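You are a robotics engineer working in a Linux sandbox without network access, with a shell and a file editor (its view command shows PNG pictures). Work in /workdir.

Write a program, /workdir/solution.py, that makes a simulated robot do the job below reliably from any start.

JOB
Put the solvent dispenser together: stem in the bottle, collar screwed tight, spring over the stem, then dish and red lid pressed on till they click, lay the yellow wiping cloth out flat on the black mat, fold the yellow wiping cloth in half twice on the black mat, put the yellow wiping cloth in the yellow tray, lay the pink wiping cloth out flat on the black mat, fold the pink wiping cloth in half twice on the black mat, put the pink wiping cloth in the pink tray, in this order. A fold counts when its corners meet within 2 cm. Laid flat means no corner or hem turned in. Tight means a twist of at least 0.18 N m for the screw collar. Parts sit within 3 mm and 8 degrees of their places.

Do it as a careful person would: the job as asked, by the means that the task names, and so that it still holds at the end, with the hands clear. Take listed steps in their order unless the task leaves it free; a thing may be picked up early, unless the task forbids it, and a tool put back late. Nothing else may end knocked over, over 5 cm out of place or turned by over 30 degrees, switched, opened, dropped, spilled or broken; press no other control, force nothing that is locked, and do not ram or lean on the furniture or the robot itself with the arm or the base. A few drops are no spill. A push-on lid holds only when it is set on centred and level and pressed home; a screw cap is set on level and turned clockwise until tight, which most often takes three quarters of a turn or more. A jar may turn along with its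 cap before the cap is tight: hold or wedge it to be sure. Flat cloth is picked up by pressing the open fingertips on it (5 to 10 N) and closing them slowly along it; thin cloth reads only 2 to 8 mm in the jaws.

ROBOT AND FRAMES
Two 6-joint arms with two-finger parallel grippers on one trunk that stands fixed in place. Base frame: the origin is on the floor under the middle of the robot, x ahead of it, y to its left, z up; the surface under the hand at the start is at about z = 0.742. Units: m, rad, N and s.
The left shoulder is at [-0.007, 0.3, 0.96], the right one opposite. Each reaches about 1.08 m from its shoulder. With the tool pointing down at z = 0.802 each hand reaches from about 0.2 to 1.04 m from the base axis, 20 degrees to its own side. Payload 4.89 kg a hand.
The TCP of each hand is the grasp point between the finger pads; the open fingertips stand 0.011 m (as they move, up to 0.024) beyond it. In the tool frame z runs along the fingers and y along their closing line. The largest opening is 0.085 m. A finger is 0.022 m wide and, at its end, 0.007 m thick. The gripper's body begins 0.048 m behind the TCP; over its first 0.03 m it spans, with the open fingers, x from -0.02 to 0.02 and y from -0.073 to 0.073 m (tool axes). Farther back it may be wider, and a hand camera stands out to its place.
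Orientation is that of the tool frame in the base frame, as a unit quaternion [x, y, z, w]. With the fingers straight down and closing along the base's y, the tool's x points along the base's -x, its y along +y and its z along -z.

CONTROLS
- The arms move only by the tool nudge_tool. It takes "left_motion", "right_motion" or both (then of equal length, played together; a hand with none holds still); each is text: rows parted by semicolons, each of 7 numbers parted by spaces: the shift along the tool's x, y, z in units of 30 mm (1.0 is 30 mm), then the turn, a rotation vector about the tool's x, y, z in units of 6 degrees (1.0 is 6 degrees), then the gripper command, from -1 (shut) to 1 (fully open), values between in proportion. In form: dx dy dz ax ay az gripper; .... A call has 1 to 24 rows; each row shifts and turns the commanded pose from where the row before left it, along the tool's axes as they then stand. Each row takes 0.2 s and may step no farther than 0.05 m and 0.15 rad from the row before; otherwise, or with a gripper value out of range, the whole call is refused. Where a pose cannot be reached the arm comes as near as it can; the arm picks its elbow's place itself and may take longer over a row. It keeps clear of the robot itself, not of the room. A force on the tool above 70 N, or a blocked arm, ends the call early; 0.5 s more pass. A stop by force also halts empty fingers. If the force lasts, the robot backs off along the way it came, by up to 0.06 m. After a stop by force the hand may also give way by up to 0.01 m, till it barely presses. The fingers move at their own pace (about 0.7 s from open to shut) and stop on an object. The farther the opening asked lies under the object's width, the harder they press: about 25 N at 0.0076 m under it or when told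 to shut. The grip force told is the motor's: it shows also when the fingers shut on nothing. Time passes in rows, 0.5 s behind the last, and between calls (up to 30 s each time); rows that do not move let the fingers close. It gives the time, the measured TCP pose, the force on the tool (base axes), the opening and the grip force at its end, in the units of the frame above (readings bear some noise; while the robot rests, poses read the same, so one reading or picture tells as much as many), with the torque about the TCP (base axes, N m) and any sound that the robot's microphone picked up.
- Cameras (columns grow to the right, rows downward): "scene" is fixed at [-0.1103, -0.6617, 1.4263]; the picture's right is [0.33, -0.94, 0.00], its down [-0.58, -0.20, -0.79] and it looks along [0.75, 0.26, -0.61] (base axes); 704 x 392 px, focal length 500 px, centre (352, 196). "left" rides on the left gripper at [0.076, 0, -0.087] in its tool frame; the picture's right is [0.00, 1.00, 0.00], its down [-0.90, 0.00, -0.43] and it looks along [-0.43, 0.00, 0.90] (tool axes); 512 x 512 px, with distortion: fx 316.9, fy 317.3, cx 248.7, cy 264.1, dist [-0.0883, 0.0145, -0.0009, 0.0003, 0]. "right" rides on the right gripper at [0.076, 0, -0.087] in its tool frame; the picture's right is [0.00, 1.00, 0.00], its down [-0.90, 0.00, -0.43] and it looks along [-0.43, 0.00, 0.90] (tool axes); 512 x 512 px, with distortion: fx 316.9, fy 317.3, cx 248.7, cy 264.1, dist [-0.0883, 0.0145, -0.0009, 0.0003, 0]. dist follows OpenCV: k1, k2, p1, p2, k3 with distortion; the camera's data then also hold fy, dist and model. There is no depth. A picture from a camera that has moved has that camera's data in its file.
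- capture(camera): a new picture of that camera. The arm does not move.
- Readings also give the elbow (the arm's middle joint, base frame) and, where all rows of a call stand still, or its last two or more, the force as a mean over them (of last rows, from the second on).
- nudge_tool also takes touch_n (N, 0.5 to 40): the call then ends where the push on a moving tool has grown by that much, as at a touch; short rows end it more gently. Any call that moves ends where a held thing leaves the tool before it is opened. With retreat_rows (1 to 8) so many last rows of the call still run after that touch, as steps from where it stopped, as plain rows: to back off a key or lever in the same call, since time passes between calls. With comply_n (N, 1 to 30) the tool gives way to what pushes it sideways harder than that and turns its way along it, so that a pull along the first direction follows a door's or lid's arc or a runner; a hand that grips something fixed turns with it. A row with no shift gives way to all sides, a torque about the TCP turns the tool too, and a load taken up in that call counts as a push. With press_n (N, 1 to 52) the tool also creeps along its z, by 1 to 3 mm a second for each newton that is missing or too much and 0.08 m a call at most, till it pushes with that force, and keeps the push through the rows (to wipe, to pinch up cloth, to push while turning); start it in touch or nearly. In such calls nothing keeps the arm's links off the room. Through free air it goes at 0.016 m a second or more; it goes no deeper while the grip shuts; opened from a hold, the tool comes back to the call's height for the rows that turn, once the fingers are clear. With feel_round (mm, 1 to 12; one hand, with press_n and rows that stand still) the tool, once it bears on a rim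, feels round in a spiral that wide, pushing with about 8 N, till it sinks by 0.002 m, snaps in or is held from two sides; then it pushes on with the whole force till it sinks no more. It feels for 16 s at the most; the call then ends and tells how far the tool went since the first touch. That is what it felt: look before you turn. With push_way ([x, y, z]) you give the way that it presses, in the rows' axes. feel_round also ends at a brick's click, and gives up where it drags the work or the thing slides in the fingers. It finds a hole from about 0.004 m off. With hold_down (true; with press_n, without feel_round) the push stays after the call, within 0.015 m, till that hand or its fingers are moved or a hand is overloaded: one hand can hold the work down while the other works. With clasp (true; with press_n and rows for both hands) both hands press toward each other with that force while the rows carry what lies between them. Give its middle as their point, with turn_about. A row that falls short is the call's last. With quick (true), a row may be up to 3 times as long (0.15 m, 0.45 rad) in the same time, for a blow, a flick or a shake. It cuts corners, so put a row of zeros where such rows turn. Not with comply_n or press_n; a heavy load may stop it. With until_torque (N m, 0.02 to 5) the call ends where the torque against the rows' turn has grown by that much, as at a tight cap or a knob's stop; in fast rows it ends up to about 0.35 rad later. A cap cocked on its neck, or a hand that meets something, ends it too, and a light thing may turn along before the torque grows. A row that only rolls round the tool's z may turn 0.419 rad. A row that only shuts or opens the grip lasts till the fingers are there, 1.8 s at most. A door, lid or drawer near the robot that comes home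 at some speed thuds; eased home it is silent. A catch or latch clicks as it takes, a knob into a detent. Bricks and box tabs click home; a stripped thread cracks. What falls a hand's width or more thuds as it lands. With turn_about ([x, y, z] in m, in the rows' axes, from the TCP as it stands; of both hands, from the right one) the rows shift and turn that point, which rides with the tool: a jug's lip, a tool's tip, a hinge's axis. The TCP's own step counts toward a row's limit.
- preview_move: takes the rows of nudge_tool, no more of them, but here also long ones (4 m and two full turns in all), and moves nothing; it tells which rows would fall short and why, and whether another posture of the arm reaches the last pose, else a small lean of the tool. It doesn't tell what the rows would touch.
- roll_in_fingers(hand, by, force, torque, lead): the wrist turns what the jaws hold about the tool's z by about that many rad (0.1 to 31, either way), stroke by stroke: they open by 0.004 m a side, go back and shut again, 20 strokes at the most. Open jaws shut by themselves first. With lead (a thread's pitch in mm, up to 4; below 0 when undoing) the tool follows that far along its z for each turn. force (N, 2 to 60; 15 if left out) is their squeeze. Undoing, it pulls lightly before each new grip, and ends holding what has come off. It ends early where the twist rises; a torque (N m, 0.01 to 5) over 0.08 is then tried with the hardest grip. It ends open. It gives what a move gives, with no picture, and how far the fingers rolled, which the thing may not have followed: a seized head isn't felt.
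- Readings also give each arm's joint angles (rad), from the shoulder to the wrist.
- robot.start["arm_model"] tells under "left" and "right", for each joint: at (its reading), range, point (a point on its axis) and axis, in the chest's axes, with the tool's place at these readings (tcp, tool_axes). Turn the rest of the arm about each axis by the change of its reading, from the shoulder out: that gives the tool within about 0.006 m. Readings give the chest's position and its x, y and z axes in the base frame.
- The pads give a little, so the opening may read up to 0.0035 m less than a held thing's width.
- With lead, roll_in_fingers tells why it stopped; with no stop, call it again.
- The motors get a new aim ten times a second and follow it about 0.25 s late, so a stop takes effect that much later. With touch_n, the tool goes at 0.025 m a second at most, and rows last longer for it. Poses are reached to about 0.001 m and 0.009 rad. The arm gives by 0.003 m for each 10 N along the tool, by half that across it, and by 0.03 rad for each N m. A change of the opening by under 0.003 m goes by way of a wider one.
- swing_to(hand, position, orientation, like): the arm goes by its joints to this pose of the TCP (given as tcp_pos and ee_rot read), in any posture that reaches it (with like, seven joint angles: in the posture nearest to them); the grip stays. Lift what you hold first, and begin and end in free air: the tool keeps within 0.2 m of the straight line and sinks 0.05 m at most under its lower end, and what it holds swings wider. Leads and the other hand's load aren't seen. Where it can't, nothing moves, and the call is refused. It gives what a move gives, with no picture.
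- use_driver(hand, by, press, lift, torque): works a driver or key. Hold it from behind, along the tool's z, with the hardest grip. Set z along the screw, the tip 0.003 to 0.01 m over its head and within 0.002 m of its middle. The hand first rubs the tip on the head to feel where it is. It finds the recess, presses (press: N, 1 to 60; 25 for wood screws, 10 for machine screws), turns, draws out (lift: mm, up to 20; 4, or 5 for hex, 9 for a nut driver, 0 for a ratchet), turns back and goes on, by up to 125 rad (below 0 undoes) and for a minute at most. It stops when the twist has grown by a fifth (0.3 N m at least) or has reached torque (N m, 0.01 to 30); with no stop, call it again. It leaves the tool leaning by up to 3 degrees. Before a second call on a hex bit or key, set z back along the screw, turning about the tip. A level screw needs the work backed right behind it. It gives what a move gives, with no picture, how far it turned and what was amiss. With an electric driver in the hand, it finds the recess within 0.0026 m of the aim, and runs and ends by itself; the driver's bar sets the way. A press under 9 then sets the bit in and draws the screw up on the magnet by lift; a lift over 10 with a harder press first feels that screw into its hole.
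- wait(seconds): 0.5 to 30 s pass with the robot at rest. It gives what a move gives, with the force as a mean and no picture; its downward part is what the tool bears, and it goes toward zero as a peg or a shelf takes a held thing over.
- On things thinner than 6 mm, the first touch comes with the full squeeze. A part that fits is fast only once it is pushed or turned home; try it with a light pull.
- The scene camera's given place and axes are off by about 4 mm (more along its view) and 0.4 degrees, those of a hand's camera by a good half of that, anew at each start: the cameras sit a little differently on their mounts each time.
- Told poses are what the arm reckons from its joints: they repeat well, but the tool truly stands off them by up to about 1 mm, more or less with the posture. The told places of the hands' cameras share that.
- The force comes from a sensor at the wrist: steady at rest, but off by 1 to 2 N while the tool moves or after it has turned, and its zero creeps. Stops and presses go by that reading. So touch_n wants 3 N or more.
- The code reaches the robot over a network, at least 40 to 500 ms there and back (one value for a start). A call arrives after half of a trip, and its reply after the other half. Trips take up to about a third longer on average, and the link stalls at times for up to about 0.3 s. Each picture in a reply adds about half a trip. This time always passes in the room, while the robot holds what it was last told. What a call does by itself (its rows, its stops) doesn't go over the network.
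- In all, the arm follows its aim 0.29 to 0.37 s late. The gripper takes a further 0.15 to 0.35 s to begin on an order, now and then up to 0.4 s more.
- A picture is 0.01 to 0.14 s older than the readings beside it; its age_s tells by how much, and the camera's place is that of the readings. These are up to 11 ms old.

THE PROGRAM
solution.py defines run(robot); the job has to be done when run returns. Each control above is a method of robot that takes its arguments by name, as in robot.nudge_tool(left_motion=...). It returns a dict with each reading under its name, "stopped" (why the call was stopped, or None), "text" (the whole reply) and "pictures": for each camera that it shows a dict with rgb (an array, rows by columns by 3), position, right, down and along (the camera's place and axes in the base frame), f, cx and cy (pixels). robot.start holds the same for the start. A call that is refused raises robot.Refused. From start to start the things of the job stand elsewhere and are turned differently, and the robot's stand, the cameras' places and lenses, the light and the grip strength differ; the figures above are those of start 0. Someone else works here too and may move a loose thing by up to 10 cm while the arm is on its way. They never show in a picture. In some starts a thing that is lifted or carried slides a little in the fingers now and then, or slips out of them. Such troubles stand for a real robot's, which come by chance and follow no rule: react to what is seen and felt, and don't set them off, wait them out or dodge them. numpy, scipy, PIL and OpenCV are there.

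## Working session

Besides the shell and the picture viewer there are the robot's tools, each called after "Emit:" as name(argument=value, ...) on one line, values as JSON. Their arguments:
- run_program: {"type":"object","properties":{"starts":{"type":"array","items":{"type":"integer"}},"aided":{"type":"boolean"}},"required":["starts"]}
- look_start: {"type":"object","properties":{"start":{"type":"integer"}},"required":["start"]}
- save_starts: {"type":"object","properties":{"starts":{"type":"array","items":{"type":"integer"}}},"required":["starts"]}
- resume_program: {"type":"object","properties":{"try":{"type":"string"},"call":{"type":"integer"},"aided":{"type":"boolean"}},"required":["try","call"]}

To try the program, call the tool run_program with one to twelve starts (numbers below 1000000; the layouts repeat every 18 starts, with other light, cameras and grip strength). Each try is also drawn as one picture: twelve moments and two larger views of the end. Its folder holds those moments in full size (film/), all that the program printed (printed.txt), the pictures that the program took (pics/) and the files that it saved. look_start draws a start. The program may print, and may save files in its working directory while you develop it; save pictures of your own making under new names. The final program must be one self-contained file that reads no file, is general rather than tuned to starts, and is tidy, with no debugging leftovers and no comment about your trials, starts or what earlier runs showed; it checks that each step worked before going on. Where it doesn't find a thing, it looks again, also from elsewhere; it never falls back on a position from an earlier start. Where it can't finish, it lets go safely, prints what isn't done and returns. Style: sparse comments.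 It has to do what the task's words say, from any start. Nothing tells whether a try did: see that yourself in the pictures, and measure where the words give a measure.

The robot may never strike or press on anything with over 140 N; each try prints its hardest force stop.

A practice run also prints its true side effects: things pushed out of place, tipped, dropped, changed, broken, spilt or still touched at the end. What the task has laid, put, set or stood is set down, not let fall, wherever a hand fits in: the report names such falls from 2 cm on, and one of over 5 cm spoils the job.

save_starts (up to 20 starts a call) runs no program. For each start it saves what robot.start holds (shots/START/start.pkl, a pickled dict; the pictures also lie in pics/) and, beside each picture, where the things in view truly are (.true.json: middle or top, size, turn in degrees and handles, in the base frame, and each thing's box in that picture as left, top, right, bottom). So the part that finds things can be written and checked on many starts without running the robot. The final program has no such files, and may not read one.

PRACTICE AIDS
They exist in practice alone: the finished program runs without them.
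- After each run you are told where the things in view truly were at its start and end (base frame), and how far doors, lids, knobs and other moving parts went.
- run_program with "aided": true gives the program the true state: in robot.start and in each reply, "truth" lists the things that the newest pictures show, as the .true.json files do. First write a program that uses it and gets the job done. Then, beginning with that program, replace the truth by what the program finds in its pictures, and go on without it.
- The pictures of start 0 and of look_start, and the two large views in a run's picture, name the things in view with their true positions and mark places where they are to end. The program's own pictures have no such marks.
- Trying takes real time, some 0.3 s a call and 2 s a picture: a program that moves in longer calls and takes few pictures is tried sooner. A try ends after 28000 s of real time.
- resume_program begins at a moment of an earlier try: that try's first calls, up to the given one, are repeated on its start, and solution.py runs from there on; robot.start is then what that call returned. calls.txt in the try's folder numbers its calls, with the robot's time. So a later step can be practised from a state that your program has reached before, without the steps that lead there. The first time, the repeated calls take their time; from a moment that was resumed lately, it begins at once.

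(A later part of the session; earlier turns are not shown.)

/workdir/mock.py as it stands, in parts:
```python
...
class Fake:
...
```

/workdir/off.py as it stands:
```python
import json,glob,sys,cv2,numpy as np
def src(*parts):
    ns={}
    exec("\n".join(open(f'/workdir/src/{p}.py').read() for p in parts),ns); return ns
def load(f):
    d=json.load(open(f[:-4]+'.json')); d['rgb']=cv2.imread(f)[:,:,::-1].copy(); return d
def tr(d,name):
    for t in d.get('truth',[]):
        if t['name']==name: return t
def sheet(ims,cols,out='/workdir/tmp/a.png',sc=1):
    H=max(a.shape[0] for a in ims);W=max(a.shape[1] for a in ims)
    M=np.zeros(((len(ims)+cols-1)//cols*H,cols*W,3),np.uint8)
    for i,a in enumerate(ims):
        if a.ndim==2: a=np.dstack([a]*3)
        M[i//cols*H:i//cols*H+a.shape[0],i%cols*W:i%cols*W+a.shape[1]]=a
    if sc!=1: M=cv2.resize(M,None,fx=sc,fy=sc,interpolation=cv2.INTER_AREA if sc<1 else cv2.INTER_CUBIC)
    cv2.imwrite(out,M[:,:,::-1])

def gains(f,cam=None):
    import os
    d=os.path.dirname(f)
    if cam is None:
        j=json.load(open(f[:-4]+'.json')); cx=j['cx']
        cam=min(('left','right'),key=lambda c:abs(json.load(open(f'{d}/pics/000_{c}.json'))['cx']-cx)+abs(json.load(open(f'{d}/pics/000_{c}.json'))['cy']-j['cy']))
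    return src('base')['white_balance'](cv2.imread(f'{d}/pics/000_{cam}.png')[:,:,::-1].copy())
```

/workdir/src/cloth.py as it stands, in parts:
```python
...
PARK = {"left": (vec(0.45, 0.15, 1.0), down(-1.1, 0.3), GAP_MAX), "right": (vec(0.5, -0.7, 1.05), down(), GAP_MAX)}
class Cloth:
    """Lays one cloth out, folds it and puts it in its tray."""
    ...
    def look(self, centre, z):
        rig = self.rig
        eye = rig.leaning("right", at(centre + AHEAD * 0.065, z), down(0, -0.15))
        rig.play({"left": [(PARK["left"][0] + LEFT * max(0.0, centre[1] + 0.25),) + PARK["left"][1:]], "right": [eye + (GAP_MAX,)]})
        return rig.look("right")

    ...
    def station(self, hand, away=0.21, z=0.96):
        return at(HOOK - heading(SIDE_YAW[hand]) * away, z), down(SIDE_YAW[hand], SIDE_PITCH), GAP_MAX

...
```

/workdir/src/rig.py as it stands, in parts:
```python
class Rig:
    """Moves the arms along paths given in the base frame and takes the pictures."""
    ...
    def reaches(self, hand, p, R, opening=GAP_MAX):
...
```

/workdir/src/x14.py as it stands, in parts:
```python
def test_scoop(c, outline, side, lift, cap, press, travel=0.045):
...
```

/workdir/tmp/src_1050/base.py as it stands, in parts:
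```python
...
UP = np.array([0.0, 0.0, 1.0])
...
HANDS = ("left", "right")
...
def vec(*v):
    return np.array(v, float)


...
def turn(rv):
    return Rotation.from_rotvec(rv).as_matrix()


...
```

```bash
cd /workdir && cat > t8.py <<'E'
from mock import *
ns=src('base','see','csee','rig','dbg','cdbg','disp','cloth','p','x14'); globals().update(ns)
for k in ('keep','draw','scene','flip','peek_tray','corners_now','save'): ns[k]=lambda *a,**k:None
ns['log']=print
class O:
    whole=True
    def __init__(s,c,w,d,a=0):
        s.q=c+np.array([(-d/2,w/2,0),(-d/2,-w/2,0),(d/2,-w/2,0),(d/2,w/2,0)])@turn(UP*a).T; s.middle=c
    def box(s): return s.q
mat=vec(.55,-.485,.742); r=Fake(13,'/workdir/runs/016_start162/s27_lay3.png'); os.chdir('/workdir/tmp/m')
rig=Rig(r); c=Cloth(rig,mat,'yellow',[]); c.look(mat,1.0)
for side in (1,-1): test_scoop(c,O(mat-vec(.05,0,0),.278,.139,.05),side,.003,.14,8)
for h in HANDS: print(h,[rig.reaches(h,*c.station(h,a)[:2]) for a in (.25,.21,.1,0,-.05)], rig.reaches(h,*PARK[h][:2]))
E
rm -f tmp/m/trace.txt; python3 t8.py; cut -c1-70 tmp/m/trace.txt | sed -n '3,24p'
```

```text
TEST 1 0.003 0.14 8 touch -4.0 z-4.0 T0.000 F0.0 r0.058 g45.0| z-4.0 T0.000 F0.0 r0.102 g22.5| z-4.0 T0.000 F0.0 r0.140 g3.0| gap 0.003 corners [[-16, -49, -87], [237, -25, -86]] 12.9
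TEST -1 0.003 0.14 8 touch -4.0 z-4.0 T-0.000 F0.0 r-0.058 g45.0| z-4.0 T-0.000 F0.0 r-0.102 g22.5| z-4.0 T-0.000 F0.0 r-0.140 g3.0| gap 0.003 corners [[218, -207, -81], [-16, -180, -87]] 29.3
left [np.True_, np.True_, np.True_, np.True_, np.True_] True
right [np.True_, np.True_, np.True_, np.True_, np.True_] True
5.2 r n10 [0.5062, -0.6086, 0.7798] [0.05, 0.0, 0.06] F [0.0, 0.0, 0.0
6.7 r n4 [0.5062, -0.6086, 0.7608] [0.05, 0.0, 0.06] F [0.0, 0.0, 0.0]
8.0 r n3 [0.5062, -0.6086, 0.7608] [0.05, 0.0, 0.06] F [0.0, 0.0, 0.0]
9.3 r n3 [0.5057, -0.5986, 0.7632] [0.05, 0.0, 0.1] F [0.0, 0.0, 0.0] 
11.0 r n5 [0.5052, -0.5882, 0.7624] [0.05, 0.0, 0.14] F [0.0, 0.0, 0.0
12.9 r n6 [0.5008, -0.5004, 0.8533] [0.05, 0.0, -0.08] F [0.0, 0.0, 0.
14.4 r n4 [0.5051, -0.586, 0.7841] [0.05, 0.0, 0.11] F [0.0, 0.0, 0.0]
15.7 r n3 [0.5072, -0.6285, 0.7716] [0.05, 0.0, 0.11] F [0.0, 0.0, 0.0
17.4 r n5 [0.508, -0.6445, 0.7715] [0.05, 0.0, 0.11] F [0.0, 0.0, 0.0]
18.7 r n3 [0.508, -0.6445, 0.8915] [0.05, 0.0, 0.11] F [0.0, 0.0, 0.0]
21.6 r n11 [0.4938, -0.3614, 0.7798] [0.05, 0.0, -0.06] F [0.0, 0.0, 0
23.1 r n4 [0.4938, -0.3614, 0.7608] [0.05, 0.0, -0.06] F [0.0, 0.0, 0.
24.4 r n3 [0.4938, -0.3614, 0.7608] [0.05, 0.0, -0.06] F [0.0, 0.0, 0.
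25.7 r n3 [0.4943, -0.3714, 0.7632] [0.05, 0.0, -0.1] F [0.0, 0.0, 0.0
27.4 r n5 [0.4948, -0.3818, 0.7624] [0.05, 0.0, -0.14] F [0.0, 0.0, 0.
29.3 r n6 [0.4992, -0.4696, 0.8533] [0.05, 0.0, 0.08] F [0.0, 0.0, 0.0
30.8 r n4 [0.4949, -0.384, 0.7841] [0.05, 0.0, -0.11] F [0.0, 0.0, 0.0
32.1 r n3 [0.4928, -0.3415, 0.7716] [0.05, 0.0, -0.11] F [0.0, 0.0, 0.
33.8 r n5 [0.492, -0.3255, 0.7715] [0.05, 0.0, -0.11] F [0.0, 0.0, 0.0
35.1 r n3 [0.492, -0.3255, 0.8915] [0.05, 0.0, -0.11] F [0.0, 0.0, 0.0
```

Emit:
run_program(starts=[558,576,594,612,630,648,535,553,571,589,607,625], aided=true)

```text
start 558: the program ran to its end; ended at 401 s after 219 calls; force stops 0; side effects: wk yellow is still touched; picture: runs/031_start558/film.png
truly, at the start (base frame, m): pump stem middle [0.967, -0.609, 0.751], turned 172.0 degrees; bronze spring middle [0.89, -0.495, 0.748], turned 3.0 degrees; screw collar middle [0.824, -0.502, 0.749], turned 12.0 degrees; steel dish middle [0.868, -0.579, 0.749], turned 90.0 degrees; red dust lid middle [0.947, -0.461, 0.748], turned 152.0 degrees; yellow wiping cloth middle [0.534, -0.106, 0.755], its own corners [[0.466, -0.011, 0.74], [0.477, -0.121, 0.741], [0.482, -0.166, 0.755], [0.662, -0.058, 0.741]], 33% lying open; black mat top [0.6, -0.435, 0.742], turned -90.0 degrees; yellow tray top [0.517, -0.729, 0.744], turned -86.0 degrees; pink wiping cloth middle [0.79, -0.099, 0.758], its own corners [[0.779, -0.096, 0.741], [0.834, -0.174, 0.779], [0.75, -0.104, 0.774], [0.823, -0.014, 0.741]], 25% lying open; pink tray top [0.766, -0.727, 0.744], turned -90.0 degrees; yellow tray middle [0.517, -0.729, 0.755], turned -86.0 degrees; mist hood middle [0.545, 0.128, 0.765], turned -90.0 degrees; brass thumb nut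 middle [0.545, 0.067, 0.748], turned -90.0 degrees; mist hood middle [0.607, 0.128, 0.765], turned -90.0 degrees; brass thumb nut middle [0.607, 0.067, 0.748], turned -90.0 degrees; mist hood middle [0.545, 0.19, 0.765], turned -90.0 degrees
truly, at the end (base frame, m): pump stem middle [0.967, -0.609, 0.751], turned 172.0 degrees; bronze spring middle [0.89, -0.495, 0.748], turned 3.0 degrees; screw collar middle [0.824, -0.502, 0.749], turned 12.0 degrees; steel dish middle [0.868, -0.579, 0.749], turned 90.0 degrees; red dust lid middle [0.947, -0.461, 0.748], turned 152.0 degrees; yellow wiping cloth middle [0.55, -0.466, 0.745], its own corners [[0.603, -0.602, 0.743], [0.612, -0.329, 0.744], [0.619, -0.33, 0.75], [0.612, -0.605, 0.753]], 51% lying open; black mat top [0.6, -0.435, 0.742], turned -90.0 degrees; pink wiping cloth middle [0.79, -0.099, 0.758], its own corners [[0.779, -0.096, 0.741], [0.834, -0.174, 0.779], [0.75, -0.104, 0.774], [0.823, -0.014, 0.741]], 25% lying open; pink tray top [0.766, -0.727, 0.744], turned -90.0 degrees; yellow tray middle [0.517, -0.729, 0.755], turned -86.0 degrees; pink tray middle [0.766, -0.727, 0.755], turned -90.0 degrees; brass thumb nut middle [0.545, 0.067, 0.748], turned -90.0 degrees; brass thumb nut middle [0.607, 0.067, 0.748], turned -90.0 degrees; dispenser bottle middle [0.84, -0.435, 0.786], turned -90.0 degrees; blue battery cell middle [0.75, 0.064, 0.753], turned -90.0 degrees

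start 576: the program ran to its end; ended at 401 s after 201 calls; force stops 0; side effects: wk yellow is still touched; picture: runs/031_start576/film.png
truly, at the start (base frame, m): pump stem middle [0.967, -0.609, 0.751], turned 172.0 degrees; bronze spring middle [0.89, -0.495, 0.748], turned 4.0 degrees; screw collar middle [0.825, -0.502, 0.749], turned 12.0 degrees; steel dish middle [0.868, -0.578, 0.749], turned 90.0 degrees; red dust lid middle [0.947, -0.46, 0.748], turned 152.0 degrees; yellow wiping cloth middle [0.534, -0.106, 0.755], its own corners [[0.466, -0.011, 0.74], [0.477, -0.12, 0.741], [0.483, -0.166, 0.755], [0.662, -0.058, 0.741]], 33% lying open; black mat top [0.6, -0.435, 0.742], turned -90.0 degrees; yellow tray top [0.517, -0.729, 0.744], turned -86.0 degrees; pink wiping cloth middle [0.79, -0.099, 0.758], its own corners [[0.779, -0.095, 0.741], [0.834, -0.173, 0.779], [0.75, -0.104, 0.774], [0.823, -0.014, 0.741]], 25% lying open; pink tray top [0.766, -0.727, 0.744], turned -90.0 degrees; brass thumb nut middle [0.545, 0.067, 0.748], turned -90.0 degrees; brass thumb nut middle [0.607, 0.067, 0.748], turned -90.0 degrees; yellow tray middle [0.517, -0.729, 0.755], turned -86.0 degrees; mist hood middle [0.545, 0.128, 0.765], turned -90.0 degrees; mist hood middle [0.607, 0.128, 0.765], turned -90.0 degrees; red link plug middle [0.67, 0.13, 0.752], turned -90.0 degrees
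truly, at the end (base frame, m): pump stem middle [0.967, -0.609, 0.751], turned 172.0 degrees; bronze spring middle [0.89, -0.495, 0.748], turned 4.0 degrees; screw collar middle [0.825, -0.502, 0.749], turned 12.0 degrees; steel dish middle [0.868, -0.578, 0.749], turned 90.0 degrees; red dust lid middle [0.947, -0.46, 0.748], turned 152.0 degrees; yellow wiping cloth middle [0.544, -0.421, 0.746], its own corners [[0.601, -0.291, 0.746], [0.612, -0.295, 0.757], [0.594, -0.553, 0.765], [0.583, -0.55, 0.752]], 45% lying open; black mat top [0.6, -0.435, 0.742], turned -90.0 degrees; pink wiping cloth middle [0.79, -0.099, 0.758], its own corners [[0.779, -0.095, 0.741], [0.834, -0.173, 0.779], [0.75, -0.104, 0.774], [0.823, -0.014, 0.741]], 25% lying open; pink tray top [0.766, -0.727, 0.744], turned -90.0 degrees; yellow tray middle [0.517, -0.729, 0.755], turned -86.0 degrees; pink tray middle [0.766, -0.727, 0.755], turned -90.0 degrees; dispenser bottle middle [0.84, -0.435, 0.786], turned -90.0 degrees

start 594: the program ran to its end; ended at 401 s after 219 calls; force stops 0; side effects: wk yellow is still touched; picture: runs/031_start594/film.png
truly, at the start (base frame, m): pump stem middle [0.967, -0.609, 0.751], turned 172.0 degrees; bronze spring middle [0.89, -0.495, 0.748], turned 3.0 degrees; screw collar middle [0.824, -0.502, 0.749], turned 12.0 degrees; steel dish middle [0.868, -0.579, 0.749], turned 90.0 degrees; red dust lid middle [0.947, -0.461, 0.748], turned 152.0 degrees; yellow wiping cloth middle [0.534, -0.106, 0.755], its own corners [[0.466, -0.011, 0.74], [0.477, -0.121, 0.741], [0.482, -0.166, 0.755], [0.662, -0.058, 0.741]], 33% lying open; black mat top [0.6, -0.435, 0.742], turned -90.0 degrees; yellow tray top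 [0.517, -0.729, 0.744], turned -86.0 degrees; pink wiping cloth middle [0.79, -0.099, 0.758], its own corners [[0.779, -0.096, 0.741], [0.834, -0.174, 0.779], [0.75, -0.104, 0.774], [0.823, -0.014, 0.741]], 25% lying open; pink tray top [0.766, -0.727, 0.744], turned -90.0 degrees; brass thumb nut middle [0.545, 0.067, 0.748], turned -90.0 degrees; yellow tray middle [0.517, -0.729, 0.755], turned -86.0 degrees; mist hood middle [0.545, 0.128, 0.765], turned -90.0 degrees; brass thumb nut middle [0.607, 0.067, 0.748], turned -90.0 degrees; mist hood middle [0.607, 0.128, 0.765], turned -90.0 degrees; mist hood middle [0.545, 0.19, 0.765], turned -90.0 degrees
truly, at the end (base frame, m): pump stem middle [0.967, -0.609, 0.751], turned 172.0 degrees; bronze spring middle [0.89, -0.495, 0.748], turned 3.0 degrees; screw collar middle [0.824, -0.502, 0.749], turned 12.0 degrees; steel dish middle [0.868, -0.579, 0.749], turned 90.0 degrees; red dust lid middle [0.947, -0.461, 0.748], turned 152.0 degrees; yellow wiping cloth middle [0.551, -0.444, 0.745], its own corners [[0.62, -0.308, 0.743], [0.613, -0.581, 0.757], [0.607, -0.582, 0.745], [0.615, -0.305, 0.743]], 51% lying open; black mat top [0.6, -0.435, 0.742], turned -90.0 degrees; yellow tray top [0.517, -0.729, 0.744], turned -86.0 degrees; pink wiping cloth middle [0.79, -0.099, 0.758], its own corners [[0.779, -0.096, 0.741], [0.834, -0.174, 0.779], [0.75, -0.104, 0.774], [0.823, -0.014, 0.741]], 25% lying open; pink tray top [0.766, -0.727, 0.744], turned -90.0 degrees; mist hood middle [0.545, 0.128, 0.765], turned -90.0 degrees; mist hood middle [0.607, 0.128, 0.765], turned -90.0 degrees; brass thumb nut middle [0.545, 0.067, 0.748], turned -90.0 degrees; brass thumb nut middle [0.607, 0.067, 0.748], turned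 -90.0 degrees; dispenser bottle middle [0.84, -0.435, 0.786], turned -90.0 degrees; red link plug middle [0.67, 0.13, 0.752], turned -90.0 degrees

start 612: the program ran to its end; ended at 401 s after 212 calls; force stops 0; side effects: wk pink is still touched; picture: runs/031_start612/film.png
truly, at the start (base frame, m): pump stem middle [0.967, -0.609, 0.751], turned 172.0 degrees; bronze spring middle [0.89, -0.495, 0.748], turned 4.0 degrees; screw collar middle [0.825, -0.502, 0.749], turned 12.0 degrees; steel dish middle [0.868, -0.578, 0.749], turned 90.0 degrees; red dust lid middle [0.947, -0.46, 0.748], turned 152.0 degrees; yellow wiping cloth middle [0.534, -0.106, 0.755], its own corners [[0.466, -0.011, 0.74], [0.477, -0.12, 0.741], [0.483, -0.166, 0.755], [0.662, -0.058, 0.741]], 33% lying open; black mat top [0.6, -0.435, 0.742], turned -90.0 degrees; yellow tray top [0.517, -0.729, 0.744], turned -86.0 degrees; pink wiping cloth middle [0.79, -0.099, 0.758], its own corners [[0.779, -0.095, 0.741], [0.834, -0.173, 0.779], [0.75, -0.104, 0.774], [0.823, -0.014, 0.741]], 25% lying open; pink tray top [0.766, -0.727, 0.744], turned -90.0 degrees; yellow tray middle [0.517, -0.729, 0.755], turned -86.0 degrees; brass thumb nut middle [0.545, 0.067, 0.748], turned -90.0 degrees; mist hood middle [0.545, 0.128, 0.765], turned -90.0 degrees; brass thumb nut middle [0.607, 0.067, 0.748], turned -90.0 degrees; mist hood middle [0.607, 0.128, 0.765], turned -90.0 degrees; mist hood middle [0.545, 0.19, 0.765], turned -90.0 degrees
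truly, at the end (base frame, m): pump stem middle [0.967, -0.609, 0.751], turned 172.0 degrees; bronze spring middle [0.89, -0.495, 0.748], turned 4.0 degrees; screw collar middle [0.825, -0.502, 0.749], turned 12.0 degrees; steel dish middle [0.868, -0.578, 0.749], turned 90.0 degrees; red dust lid middle [0.947, -0.46, 0.748], turned 152.0 degrees; yellow wiping cloth middle [0.534, -0.106, 0.755], its own corners [[0.466, -0.011, 0.74], [0.477, -0.12, 0.741], [0.483, -0.166, 0.755], [0.662, -0.058, 0.741]], 33% lying open; black mat top [0.6, -0.435, 0.742], turned -90.0 degrees; pink wiping cloth middle [0.549, -0.413, 0.746], its own corners [[0.616, -0.281, 0.75], [0.61, -0.28, 0.749], [0.596, -0.549, 0.744], [0.597, -0.549, 0.746]], 47% lying open; pink tray top [0.766, -0.727, 0.744], turned -90.0 degrees; yellow tray middle [0.517, -0.729, 0.755], turned -86.0 degrees; pink tray middle [0.766, -0.727, 0.755], turned -90.0 degrees; dispenser bottle middle [0.84, -0.435, 0.786], turned -90.0 degrees

start 630: the program ran to its end; ended at 402 s after 201 calls; force stops 0; side effects: wk yellow is still touched; picture: runs/031_start630/film.png
truly, at the start (base frame, m): pump stem middle [0.967, -0.609, 0.751], turned 172.0 degrees; bronze spring middle [0.89, -0.495, 0.748], turned 4.0 degrees; screw collar middle [0.825, -0.502, 0.749], turned 12.0 degrees; steel dish middle [0.868, -0.578, 0.749], turned 90.0 degrees; red dust lid middle [0.947, -0.46, 0.748], turned 152.0 degrees; yellow wiping cloth middle [0.534, -0.106, 0.755], its own corners [[0.466, -0.011, 0.74], [0.477, -0.12, 0.741], [0.483, -0.166, 0.755], [0.662, -0.058, 0.741]], 33% lying open; black mat top [0.6, -0.435, 0.742], turned -90.0 degrees; yellow tray top [0.517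, -0.729, 0.744], turned -86.0 degrees; pink wiping cloth middle [0.79, -0.099, 0.758], its own corners [[0.779, -0.095, 0.741], [0.834, -0.173, 0.779], [0.75, -0.104, 0.774], [0.823, -0.014, 0.741]], 25% lying open; pink tray top [0.766, -0.727, 0.744], turned -90.0 degrees; mist hood middle [0.545, 0.128, 0.765], turned -90.0 degrees; mist hood middle [0.607, 0.128, 0.765], turned -90.0 degrees; brass thumb nut middle [0.545, 0.067, 0.748], turned -90.0 degrees; brass thumb nut middle [0.607, 0.067, 0.748], turned -90.0 degrees; mist hood middle [0.545, 0.19, 0.765], turned -90.0 degrees; mist hood middle [0.607, 0.19, 0.765], turned -90.0 degrees
truly, at the end (base frame, m): pump stem middle [0.967, -0.609, 0.751], turned 172.0 degrees; bronze spring middle [0.89, -0.495, 0.748], turned 4.0 degrees; screw collar middle [0.825, -0.502, 0.749], turned 12.0 degrees; steel dish middle [0.868, -0.578, 0.749], turned 90.0 degrees; red dust lid middle [0.947, -0.46, 0.748], turned 152.0 degrees; yellow wiping cloth middle [0.558, -0.033, 1.082], its own corners [[0.551, 0.021, 0.91], [0.526, -0.094, 1.045], [0.512, -0.042, 1.225], [0.511, -0.062, 1.018]], 11% lying open; black mat top [0.6, -0.435, 0.742], turned -90.0 degrees; yellow tray top [0.517, -0.729, 0.744], turned -86.0 degrees; pink wiping cloth middle [0.79, -0.099, 0.758], its own corners [[0.779, -0.095, 0.741], [0.834, -0.173, 0.779], [0.75, -0.104, 0.774], [0.823, -0.014, 0.741]], 25% lying open; pink tray top [0.766, -0.727, 0.744], turned -90.0 degrees; brass thumb nut middle [0.545, 0.067, 0.748], turned -90.0 degrees; brass thumb nut middle [0.607, 0.067, 0.748], turned -90.0 degrees; mist hood middle [0.545, 0.128, 0.765], turned -90.0 degrees; mist hood middle [0.607, 0.128, 0.765], turned -90.0 degrees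; red link plug middle [0.67, 0.13, 0.752], turned -90.0 degrees; blue battery cell middle [0.75, 0.064, 0.753], turned -90.0 degrees

start 648: the program ran to its end; ended at 403 s after 219 calls; force stops 0; side effects: none; picture: runs/031_start648/film.png
truly, at the start (base frame, m): pump stem middle [0.967, -0.609, 0.751], turned 172.0 degrees; bronze spring middle [0.89, -0.495, 0.748], turned 4.0 degrees; screw collar middle [0.825, -0.502, 0.749], turned 12.0 degrees; steel dish middle [0.868, -0.578, 0.749], turned 90.0 degrees; red dust lid middle [0.947, -0.46, 0.748], turned 152.0 degrees; yellow wiping cloth middle [0.534, -0.106, 0.755], its own corners [[0.466, -0.011, 0.74], [0.477, -0.12, 0.741], [0.483, -0.166, 0.755], [0.662, -0.058, 0.741]], 33% lying open; black mat top [0.6, -0.435, 0.742], turned -90.0 degrees; yellow tray top [0.517, -0.729, 0.744], turned -86.0 degrees; pink wiping cloth middle [0.79, -0.099, 0.758], its own corners [[0.779, -0.095, 0.741], [0.834, -0.173, 0.779], [0.75, -0.104, 0.774], [0.823, -0.014, 0.741]], 25% lying open; pink tray top [0.766, -0.727, 0.744], turned -90.0 degrees; brass thumb nut middle [0.545, 0.067, 0.748], turned -90.0 degrees; brass thumb nut middle [0.607, 0.067, 0.748], turned -90.0 degrees; mist hood middle [0.545, 0.128, 0.765], turned -90.0 degrees; mist hood middle [0.607, 0.128, 0.765], turned -90.0 degrees; red link plug middle [0.67, 0.13, 0.752], turned -90.0 degrees; mist hood middle [0.545, 0.19, 0.765], turned -90.0 degrees
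truly, at the end (base frame, m): pump stem middle [0.967, -0.609, 0.751], turned 172.0 degrees; bronze spring middle [0.89, -0.495, 0.748], turned 4.0 degrees; screw collar middle [0.825, -0.502, 0.749], turned 12.0 degrees; steel dish middle [0.868, -0.578, 0.749], turned 90.0 degrees; red dust lid middle [0.947, -0.46, 0.748], turned 152.0 degrees; yellow wiping cloth middle [0.534, -0.106, 0.755], its own corners [[0.466, -0.011, 0.74], [0.477, -0.12, 0.741], [0.483, -0.166, 0.755], [0.662, -0.058, 0.741]], 33% lying open; black mat top [0.6, -0.435, 0.742], turned -90.0 degrees; yellow tray top [0.517, -0.729, 0.744], turned -86.0 degrees; pink wiping cloth middle [0.556, -0.423, 0.746], its own corners [[0.622, -0.285, 0.743], [0.627, -0.295, 0.743], [0.598, -0.569, 0.746], [0.609, -0.559, 0.744]], 49% lying open; pink tray top [0.766, -0.727, 0.744], turned -90.0 degrees; yellow tray middle [0.517, -0.729, 0.755], turned -86.0 degrees; mist hood middle [0.607, 0.128, 0.765], turned -90.0 degrees; mist hood middle [0.607, 0.19, 0.765], turned -90.0 degrees; pink tray middle [0.766, -0.727, 0.755], turned -90.0 degrees; brass thumb nut middle [0.607, 0.067, 0.748], turned -90.0 degrees; dispenser bottle middle [0.84, -0.435, 0.786], turned -90.0 degrees

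start 535: the program ran to its end; ended at 397 s after 246 calls; force stops 0; side effects: none; picture: runs/031_start535/film.png
truly, at the start (base frame, m): pump stem middle [0.886, -0.233, 0.751], turned 169.0 degrees; bronze spring middle [0.777, -0.287, 0.748], turned -23.0 degrees; screw collar middle [0.829, -0.593, 0.749], turned -56.0 degrees; steel dish middle [0.874, -0.338, 0.749], turned 174.0 degrees; red dust lid middle [0.926, -0.456, 0.748], turned 153.0 degrees; yellow wiping cloth middle [0.513, -0.213, 0.756], its own corners [[0.465, -0.128, 0.746], [0.452, -0.229, 0.741], [0.46, -0.273, 0.749], [0.643, -0.163, 0.741]], 34% lying open; black mat top [0.55, -0.485, 0.742], turned -90.0 degrees; yellow tray top [0.485, -0.771, 0.744], turned -93.0 degrees; pink wiping cloth middle [0.765, -0.183, 0.762], its own corners [[0.783, -0.186, 0.746], [0.797, -0.268, 0.764], [0.741, -0.188, 0.799], [0.791, -0.073, 0.741]], 27% lying open; pink tray top [0.731, -0.778, 0.744], turned -83.0 degrees; mist hood middle [0.557, 0.078, 0.765], turned -90.0 degrees; mist hood middle [0.495, 0.078, 0.765], turned -90.0 degrees; brass thumb nut middle [0.557, 0.017, 0.748], turned -90.0 degrees; brass thumb nut middle [0.495, 0.017, 0.748], turned -90.0 degrees; mist hood middle [0.557, 0.14, 0.765], turned -90.0 degrees; red link plug middle [0.62, 0.08, 0.752], turned -90.0 degrees
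truly, at the end (base frame, m): pump stem middle [0.886, -0.233, 0.751], turned 169.0 degrees; bronze spring middle [0.777, -0.287, 0.748], turned -23.0 degrees; screw collar middle [0.829, -0.593, 0.749], turned -56.0 degrees; steel dish middle [0.874, -0.338, 0.749], turned 174.0 degrees; red dust lid middle [0.926, -0.456, 0.748], turned 153.0 degrees; yellow wiping cloth middle [0.493, -0.486, 0.745], its own corners [[0.532, -0.631, 0.743], [0.541, -0.626, 0.743], [0.572, -0.356, 0.743], [0.569, -0.357, 0.743]], 49% lying open; black mat top [0.55, -0.485, 0.742], turned -90.0 degrees; yellow tray top [0.484, -0.779, 0.744], turned -93.0 degrees; pink wiping cloth middle [0.765, -0.183, 0.762], its own corners [[0.783, -0.186, 0.746], [0.797, -0.268, 0.764], [0.741, -0.188, 0.799], [0.791, -0.073, 0.741]], 27% lying open; pink tray top [0.731, -0.778, 0.744], turned -83.0 degrees; mist hood middle [0.495, 0.14, 0.765], turned -90.0 degrees; mist hood middle [0.495, 0.078, 0.765], turned -90.0 degrees; mist hood middle [0.557, 0.14, 0.765], turned -90.0 degrees; mist hood middle [0.557, 0.078, 0.765], turned -90.0 degrees; brass thumb nut middle [0.495, 0.017, 0.748], turned -90.0 degrees; brass thumb nut middle [0.557, 0.017, 0.748], turned -90.0 degrees

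start 553: the program ran to its end; ended at 401 s after 212 calls; force stops 0; side effects: none; picture: runs/031_start553/film.png
truly, at the start (base frame, m): pump stem middle [0.886, -0.233, 0.751], turned 169.0 degrees; bronze spring middle [0.777, -0.287, 0.748], turned -23.0 degrees; screw collar middle [0.829, -0.593, 0.749], turned -56.0 degrees; steel dish middle [0.874, -0.338, 0.749], turned 174.0 degrees; red dust lid middle [0.926, -0.456, 0.748], turned 153.0 degrees; yellow wiping cloth middle [0.513, -0.213, 0.756], its own corners [[0.465, -0.128, 0.746], [0.452, -0.229, 0.741], [0.46, -0.273, 0.749], [0.643, -0.163, 0.741]], 34% lying open; black mat top [0.55, -0.485, 0.742], turned -90.0 degrees; yellow tray top [0.485, -0.771, 0.744], turned -93.0 degrees; pink wiping cloth middle [0.765, -0.183, 0.762], its own corners [[0.783, -0.186, 0.746], [0.797, -0.268, 0.764], [0.741, -0.188, 0.799], [0.791, -0.073, 0.741]], 27% lying open; pink tray top [0.731, -0.778, 0.744], turned -83.0 degrees; mist hood middle [0.557, 0.078, 0.765], turned -90.0 degrees; mist hood middle [0.495, 0.078, 0.765], turned -90.0 degrees; brass thumb nut middle [0.557, 0.017, 0.748], turned -90.0 degrees; brass thumb nut middle [0.495, 0.017, 0.748], turned -90.0 degrees; red link plug middle [0.62, 0.08, 0.752], turned -90.0 degrees; mist hood middle [0.557, 0.14, 0.765], turned -90.0 degrees
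truly, at the end (base frame, m): pump stem middle [0.886, -0.233, 0.751], turned 169.0 degrees; bronze spring middle [0.777, -0.287, 0.748], turned -23.0 degrees; screw collar middle [0.829, -0.593, 0.749], turned -56.0 degrees; steel dish middle [0.874, -0.338, 0.749], turned 174.0 degrees; red dust lid middle [0.926, -0.456, 0.748], turned 153.0 degrees; yellow wiping cloth middle [0.513, -0.213, 0.756], its own corners [[0.465, -0.128, 0.746], [0.452, -0.229, 0.741], [0.46, -0.273, 0.749], [0.643, -0.163, 0.741]], 34% lying open; black mat top [0.55, -0.485, 0.742], turned -90.0 degrees; yellow tray top [0.485, -0.772, 0.744], turned -93.0 degrees; pink wiping cloth middle [0.503, -0.512, 0.745], its own corners [[0.556, -0.368, 0.743], [0.553, -0.369, 0.745], [0.581, -0.644, 0.755], [0.558, -0.64, 0.755]], 50% lying open; pink tray top [0.731, -0.778, 0.744], turned -83.0 degrees; brass thumb nut middle [0.557, 0.017, 0.748], turned -90.0 degrees; dispenser bottle middle [0.79, -0.485, 0.786], turned -90.0 degrees; blue battery cell middle [0.7, 0.014, 0.753], turned -90.0 degrees; yellow tray middle [0.485, -0.772, 0.755], turned -93.0 degrees

start 571: the program ran to its end; ended at 402 s after 208 calls; force stops 0; side effects: wk yellow is still touched; picture: runs/031_start571/film.png
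truly, at the start (base frame, m): pump stem middle [0.885, -0.234, 0.751], turned 169.0 degrees; bronze spring middle [0.777, -0.288, 0.748], turned -23.0 degrees; screw collar middle [0.829, -0.594, 0.749], turned -56.0 degrees; steel dish middle [0.874, -0.338, 0.749], turned 174.0 degrees; red dust lid middle [0.926, -0.457, 0.748], turned 153.0 degrees; yellow wiping cloth middle [0.513, -0.213, 0.756], its own corners [[0.465, -0.128, 0.746], [0.452, -0.229, 0.741], [0.46, -0.273, 0.749], [0.643, -0.163, 0.741]], 34% lying open; black mat top [0.55, -0.485, 0.742], turned -90.0 degrees; yellow tray top [0.484, -0.771, 0.744], turned -93.0 degrees; pink wiping cloth middle [0.765, -0.183, 0.762], its own corners [[0.783, -0.186, 0.746], [0.797, -0.268, 0.764], [0.741, -0.188, 0.799], [0.791, -0.073, 0.741]], 27% lying open; pink tray top [0.731, -0.778, 0.744], turned -83.0 degrees; mist hood middle [0.557, 0.078, 0.765], turned -90.0 degrees; mist hood middle [0.495, 0.078, 0.765], turned -90.0 degrees; brass thumb nut middle [0.557, 0.017, 0.748], turned -90.0 degrees; brass thumb nut middle [0.495, 0.017, 0.748], turned -90.0 degrees; red link plug middle [0.62, 0.08, 0.752], turned -90.0 degrees; mist hood middle [0.557, 0.14, 0.765], turned -90.0 degrees
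truly, at the end (base frame, m): pump stem middle [0.885, -0.234, 0.751], turned 169.0 degrees; bronze spring middle [0.777, -0.288, 0.748], turned -23.0 degrees; screw collar middle [0.829, -0.594, 0.749], turned -56.0 degrees; steel dish middle [0.874, -0.338, 0.749], turned 174.0 degrees; red dust lid middle [0.926, -0.457, 0.748], turned 153.0 degrees; yellow wiping cloth middle [0.453, -0.419, 1.06], its own corners [[0.457, -0.563, 1.019], [0.46, -0.384, 0.949], [0.44, -0.247, 1.071], [0.45, -0.478, 0.972]], 14% lying open; black mat top [0.55, -0.485, 0.742], turned -90.0 degrees; yellow tray top [0.484, -0.771, 0.744], turned -93.0 degrees; pink wiping cloth middle [0.765, -0.183, 0.762], its own corners [[0.783, -0.186, 0.746], [0.797, -0.268, 0.764], [0.741, -0.188, 0.799], [0.791, -0.073, 0.741]], 27% lying open; pink tray top [0.731, -0.778, 0.744], turned -83.0 degrees; yellow tray middle [0.484, -0.771, 0.755], turned -93.0 degrees; brass thumb nut middle [0.495, 0.017, 0.748], turned -90.0 degrees

start 589: the program ran to its end; ended at 401 s after 191 calls; force stops 0; side effects: wk yellow is still touched; picture: runs/031_start589/film.png
truly, at the start (base frame, m): pump stem middle [0.886, -0.233, 0.751], turned 169.0 degrees; bronze spring middle [0.777, -0.287, 0.748], turned -23.0 degrees; screw collar middle [0.829, -0.593, 0.749], turned -56.0 degrees; steel dish middle [0.874, -0.338, 0.749], turned 174.0 degrees; red dust lid middle [0.926, -0.456, 0.748], turned 153.0 degrees; yellow wiping cloth middle [0.513, -0.213, 0.756], its own corners [[0.465, -0.128, 0.746], [0.452, -0.229, 0.741], [0.46, -0.273, 0.749], [0.643, -0.163, 0.741]], 34% lying open; black mat top [0.55, -0.485, 0.742], turned -90.0 degrees; yellow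 tray top [0.485, -0.771, 0.744], turned -93.0 degrees; pink wiping cloth middle [0.765, -0.183, 0.762], its own corners [[0.783, -0.186, 0.746], [0.797, -0.268, 0.764], [0.741, -0.188, 0.799], [0.791, -0.073, 0.741]], 27% lying open; pink tray top [0.731, -0.778, 0.744], turned -83.0 degrees; brass thumb nut middle [0.557, 0.017, 0.748], turned -90.0 degrees; mist hood middle [0.557, 0.078, 0.765], turned -90.0 degrees; brass thumb nut middle [0.495, 0.017, 0.748], turned -90.0 degrees; mist hood middle [0.495, 0.078, 0.765], turned -90.0 degrees; red link plug middle [0.62, 0.08, 0.752], turned -90.0 degrees; blue battery cell middle [0.7, 0.014, 0.753], turned -90.0 degrees
truly, at the end (base frame, m): pump stem middle [0.886, -0.233, 0.751], turned 169.0 degrees; bronze spring middle [0.777, -0.287, 0.748], turned -23.0 degrees; screw collar middle [0.829, -0.593, 0.749], turned -56.0 degrees; steel dish middle [0.874, -0.338, 0.749], turned 174.0 degrees; red dust lid middle [0.926, -0.456, 0.748], turned 153.0 degrees; yellow wiping cloth middle [0.502, -0.447, 0.768], its own corners [[0.568, -0.333, 0.744], [0.566, -0.335, 0.743], [0.54, -0.519, 0.829], [0.55, -0.518, 0.827]], 32% lying open; black mat top [0.55, -0.485, 0.742], turned -90.0 degrees; yellow tray top [0.485, -0.771, 0.744], turned -93.0 degrees; pink wiping cloth middle [0.765, -0.183, 0.762], its own corners [[0.783, -0.186, 0.746], [0.797, -0.268, 0.764], [0.741, -0.188, 0.799], [0.791, -0.073, 0.741]], 27% lying open; pink tray top [0.731, -0.778, 0.744], turned -83.0 degrees; dispenser bottle middle [0.79, -0.485, 0.786], turned -90.0 degrees; yellow tray middle [0.485, -0.771, 0.755], turned -93.0 degrees; blue battery cell middle [0.7, 0.014, 0.753], turned -90.0 degrees; pink tray middle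 [0.731, -0.778, 0.755], turned -83.0 degrees

start 607: the program ran to its end; ended at 403 s after 196 calls; force stops 0; side effects: none; picture: runs/031_start607/film.png
truly, at the start (base frame, m): pump stem middle [0.886, -0.233, 0.751], turned 169.0 degrees; bronze spring middle [0.777, -0.287, 0.748], turned -23.0 degrees; screw collar middle [0.829, -0.593, 0.749], turned -56.0 degrees; steel dish middle [0.874, -0.338, 0.749], turned 174.0 degrees; red dust lid middle [0.926, -0.456, 0.748], turned 153.0 degrees; yellow wiping cloth middle [0.513, -0.213, 0.756], its own corners [[0.465, -0.128, 0.746], [0.452, -0.229, 0.741], [0.46, -0.273, 0.749], [0.643, -0.163, 0.741]], 34% lying open; black mat top [0.55, -0.485, 0.742], turned -90.0 degrees; yellow tray top [0.485, -0.771, 0.744], turned -93.0 degrees; pink wiping cloth middle [0.765, -0.183, 0.762], its own corners [[0.783, -0.186, 0.746], [0.797, -0.268, 0.764], [0.741, -0.188, 0.799], [0.791, -0.073, 0.741]], 27% lying open; pink tray top [0.731, -0.778, 0.744], turned -83.0 degrees; mist hood middle [0.557, 0.078, 0.765], turned -90.0 degrees; brass thumb nut middle [0.557, 0.017, 0.748], turned -90.0 degrees; mist hood middle [0.495, 0.078, 0.765], turned -90.0 degrees; brass thumb nut middle [0.495, 0.017, 0.748], turned -90.0 degrees; red link plug middle [0.62, 0.08, 0.752], turned -90.0 degrees; mist hood middle [0.557, 0.14, 0.765], turned -90.0 degrees
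truly, at the end (base frame, m): pump stem middle [0.886, -0.233, 0.751], turned 169.0 degrees; bronze spring middle [0.777, -0.287, 0.748], turned -23.0 degrees; screw collar middle [0.829, -0.593, 0.749], turned -56.0 degrees; steel dish middle [0.874, -0.338, 0.749], turned 174.0 degrees; red dust lid middle [0.926, -0.456, 0.748], turned 153.0 degrees; yellow wiping cloth middle [0.513, -0.213, 0.756], its own corners [[0.465, -0.128, 0.746], [0.452, -0.229, 0.741], [0.46, -0.273, 0.749], [0.643, -0.163, 0.741]], 34% lying open; black mat top [0.55, -0.485, 0.742], turned -90.0 degrees; pink wiping cloth middle [0.504, -0.472, 0.745], its own corners [[0.559, -0.615, 0.743], [0.572, -0.337, 0.744], [0.568, -0.33, 0.747], [0.565, -0.606, 0.743]], 50% lying open; pink tray top [0.731, -0.778, 0.744], turned -83.0 degrees; yellow tray middle [0.485, -0.771, 0.755], turned -93.0 degrees; brass thumb nut middle [0.495, 0.017, 0.748], turned -90.0 degrees; pink tray middle [0.731, -0.778, 0.755], turned -83.0 degrees; dispenser bottle middle [0.79, -0.485, 0.786], turned -90.0 degrees

start 625: the program ran to its end; ended at 404 s after 176 calls; force stops 0; side effects: none; picture: runs/031_start625/film.png
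truly, at the start (base frame, m): pump stem middle [0.886, -0.233, 0.751], turned 169.0 degrees; bronze spring middle [0.777, -0.287, 0.748], turned -23.0 degrees; screw collar middle [0.829, -0.593, 0.749], turned -56.0 degrees; steel dish middle [0.874, -0.338, 0.749], turned 174.0 degrees; red dust lid middle [0.926, -0.456, 0.748], turned 153.0 degrees; yellow wiping cloth middle [0.513, -0.213, 0.756], its own corners [[0.465, -0.128, 0.746], [0.452, -0.229, 0.741], [0.46, -0.273, 0.749], [0.643, -0.163, 0.741]], 34% lying open; black mat top [0.55, -0.485, 0.742], turned -90.0 degrees; yellow tray top [0.485, -0.771, 0.744], turned -93.0 degrees; pink wiping cloth middle [0.765, -0.183, 0.762], its own corners [[0.783, -0.186, 0.746], [0.797, -0.268, 0.764], [0.741, -0.188, 0.799], [0.791, -0.073, 0.741]], 27% lying open; pink tray top [0.731, -0.778, 0.744], turned -83.0 degrees; mist hood middle [0.557, 0.078, 0.765], turned -90.0 degrees; brass thumb nut middle [0.557, 0.017, 0.748], turned -90.0 degrees; mist hood middle [0.495, 0.078, 0.765], turned -90.0 degrees; brass thumb nut middle [0.495, 0.017, 0.748], turned -90.0 degrees; red link plug middle [0.62, 0.08, 0.752], turned -90.0 degrees; mist hood middle [0.557, 0.14, 0.765], turned -90.0 degrees
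truly, at the end (base frame, m): pump stem middle [0.886, -0.233, 0.751], turned 169.0 degrees; bronze spring middle [0.777, -0.287, 0.748], turned -23.0 degrees; screw collar middle [0.829, -0.593, 0.749], turned -56.0 degrees; steel dish middle [0.874, -0.338, 0.749], turned 174.0 degrees; red dust lid middle [0.926, -0.456, 0.748], turned 153.0 degrees; yellow wiping cloth middle [0.571, -0.487, 0.744], its own corners [[0.706, -0.348, 0.75], [0.433, -0.354, 0.745], [0.436, -0.628, 0.743], [0.687, -0.604, 0.743]], 99% lying open; black mat top [0.55, -0.485, 0.742], turned -90.0 degrees; yellow tray top [0.485, -0.771, 0.744], turned -93.0 degrees; pink wiping cloth middle [0.765, -0.183, 0.762], its own corners [[0.783, -0.186, 0.746], [0.797, -0.268, 0.764], [0.741, -0.188, 0.799], [0.791, -0.073, 0.741]], 27% lying open; pink tray top [0.731, -0.778, 0.744], turned -83.0 degrees; brass thumb nut middle [0.495, 0.017, 0.748], turned -90.0 degrees; dispenser bottle middle [0.79, -0.485, 0.786], turned -90.0 degrees
```

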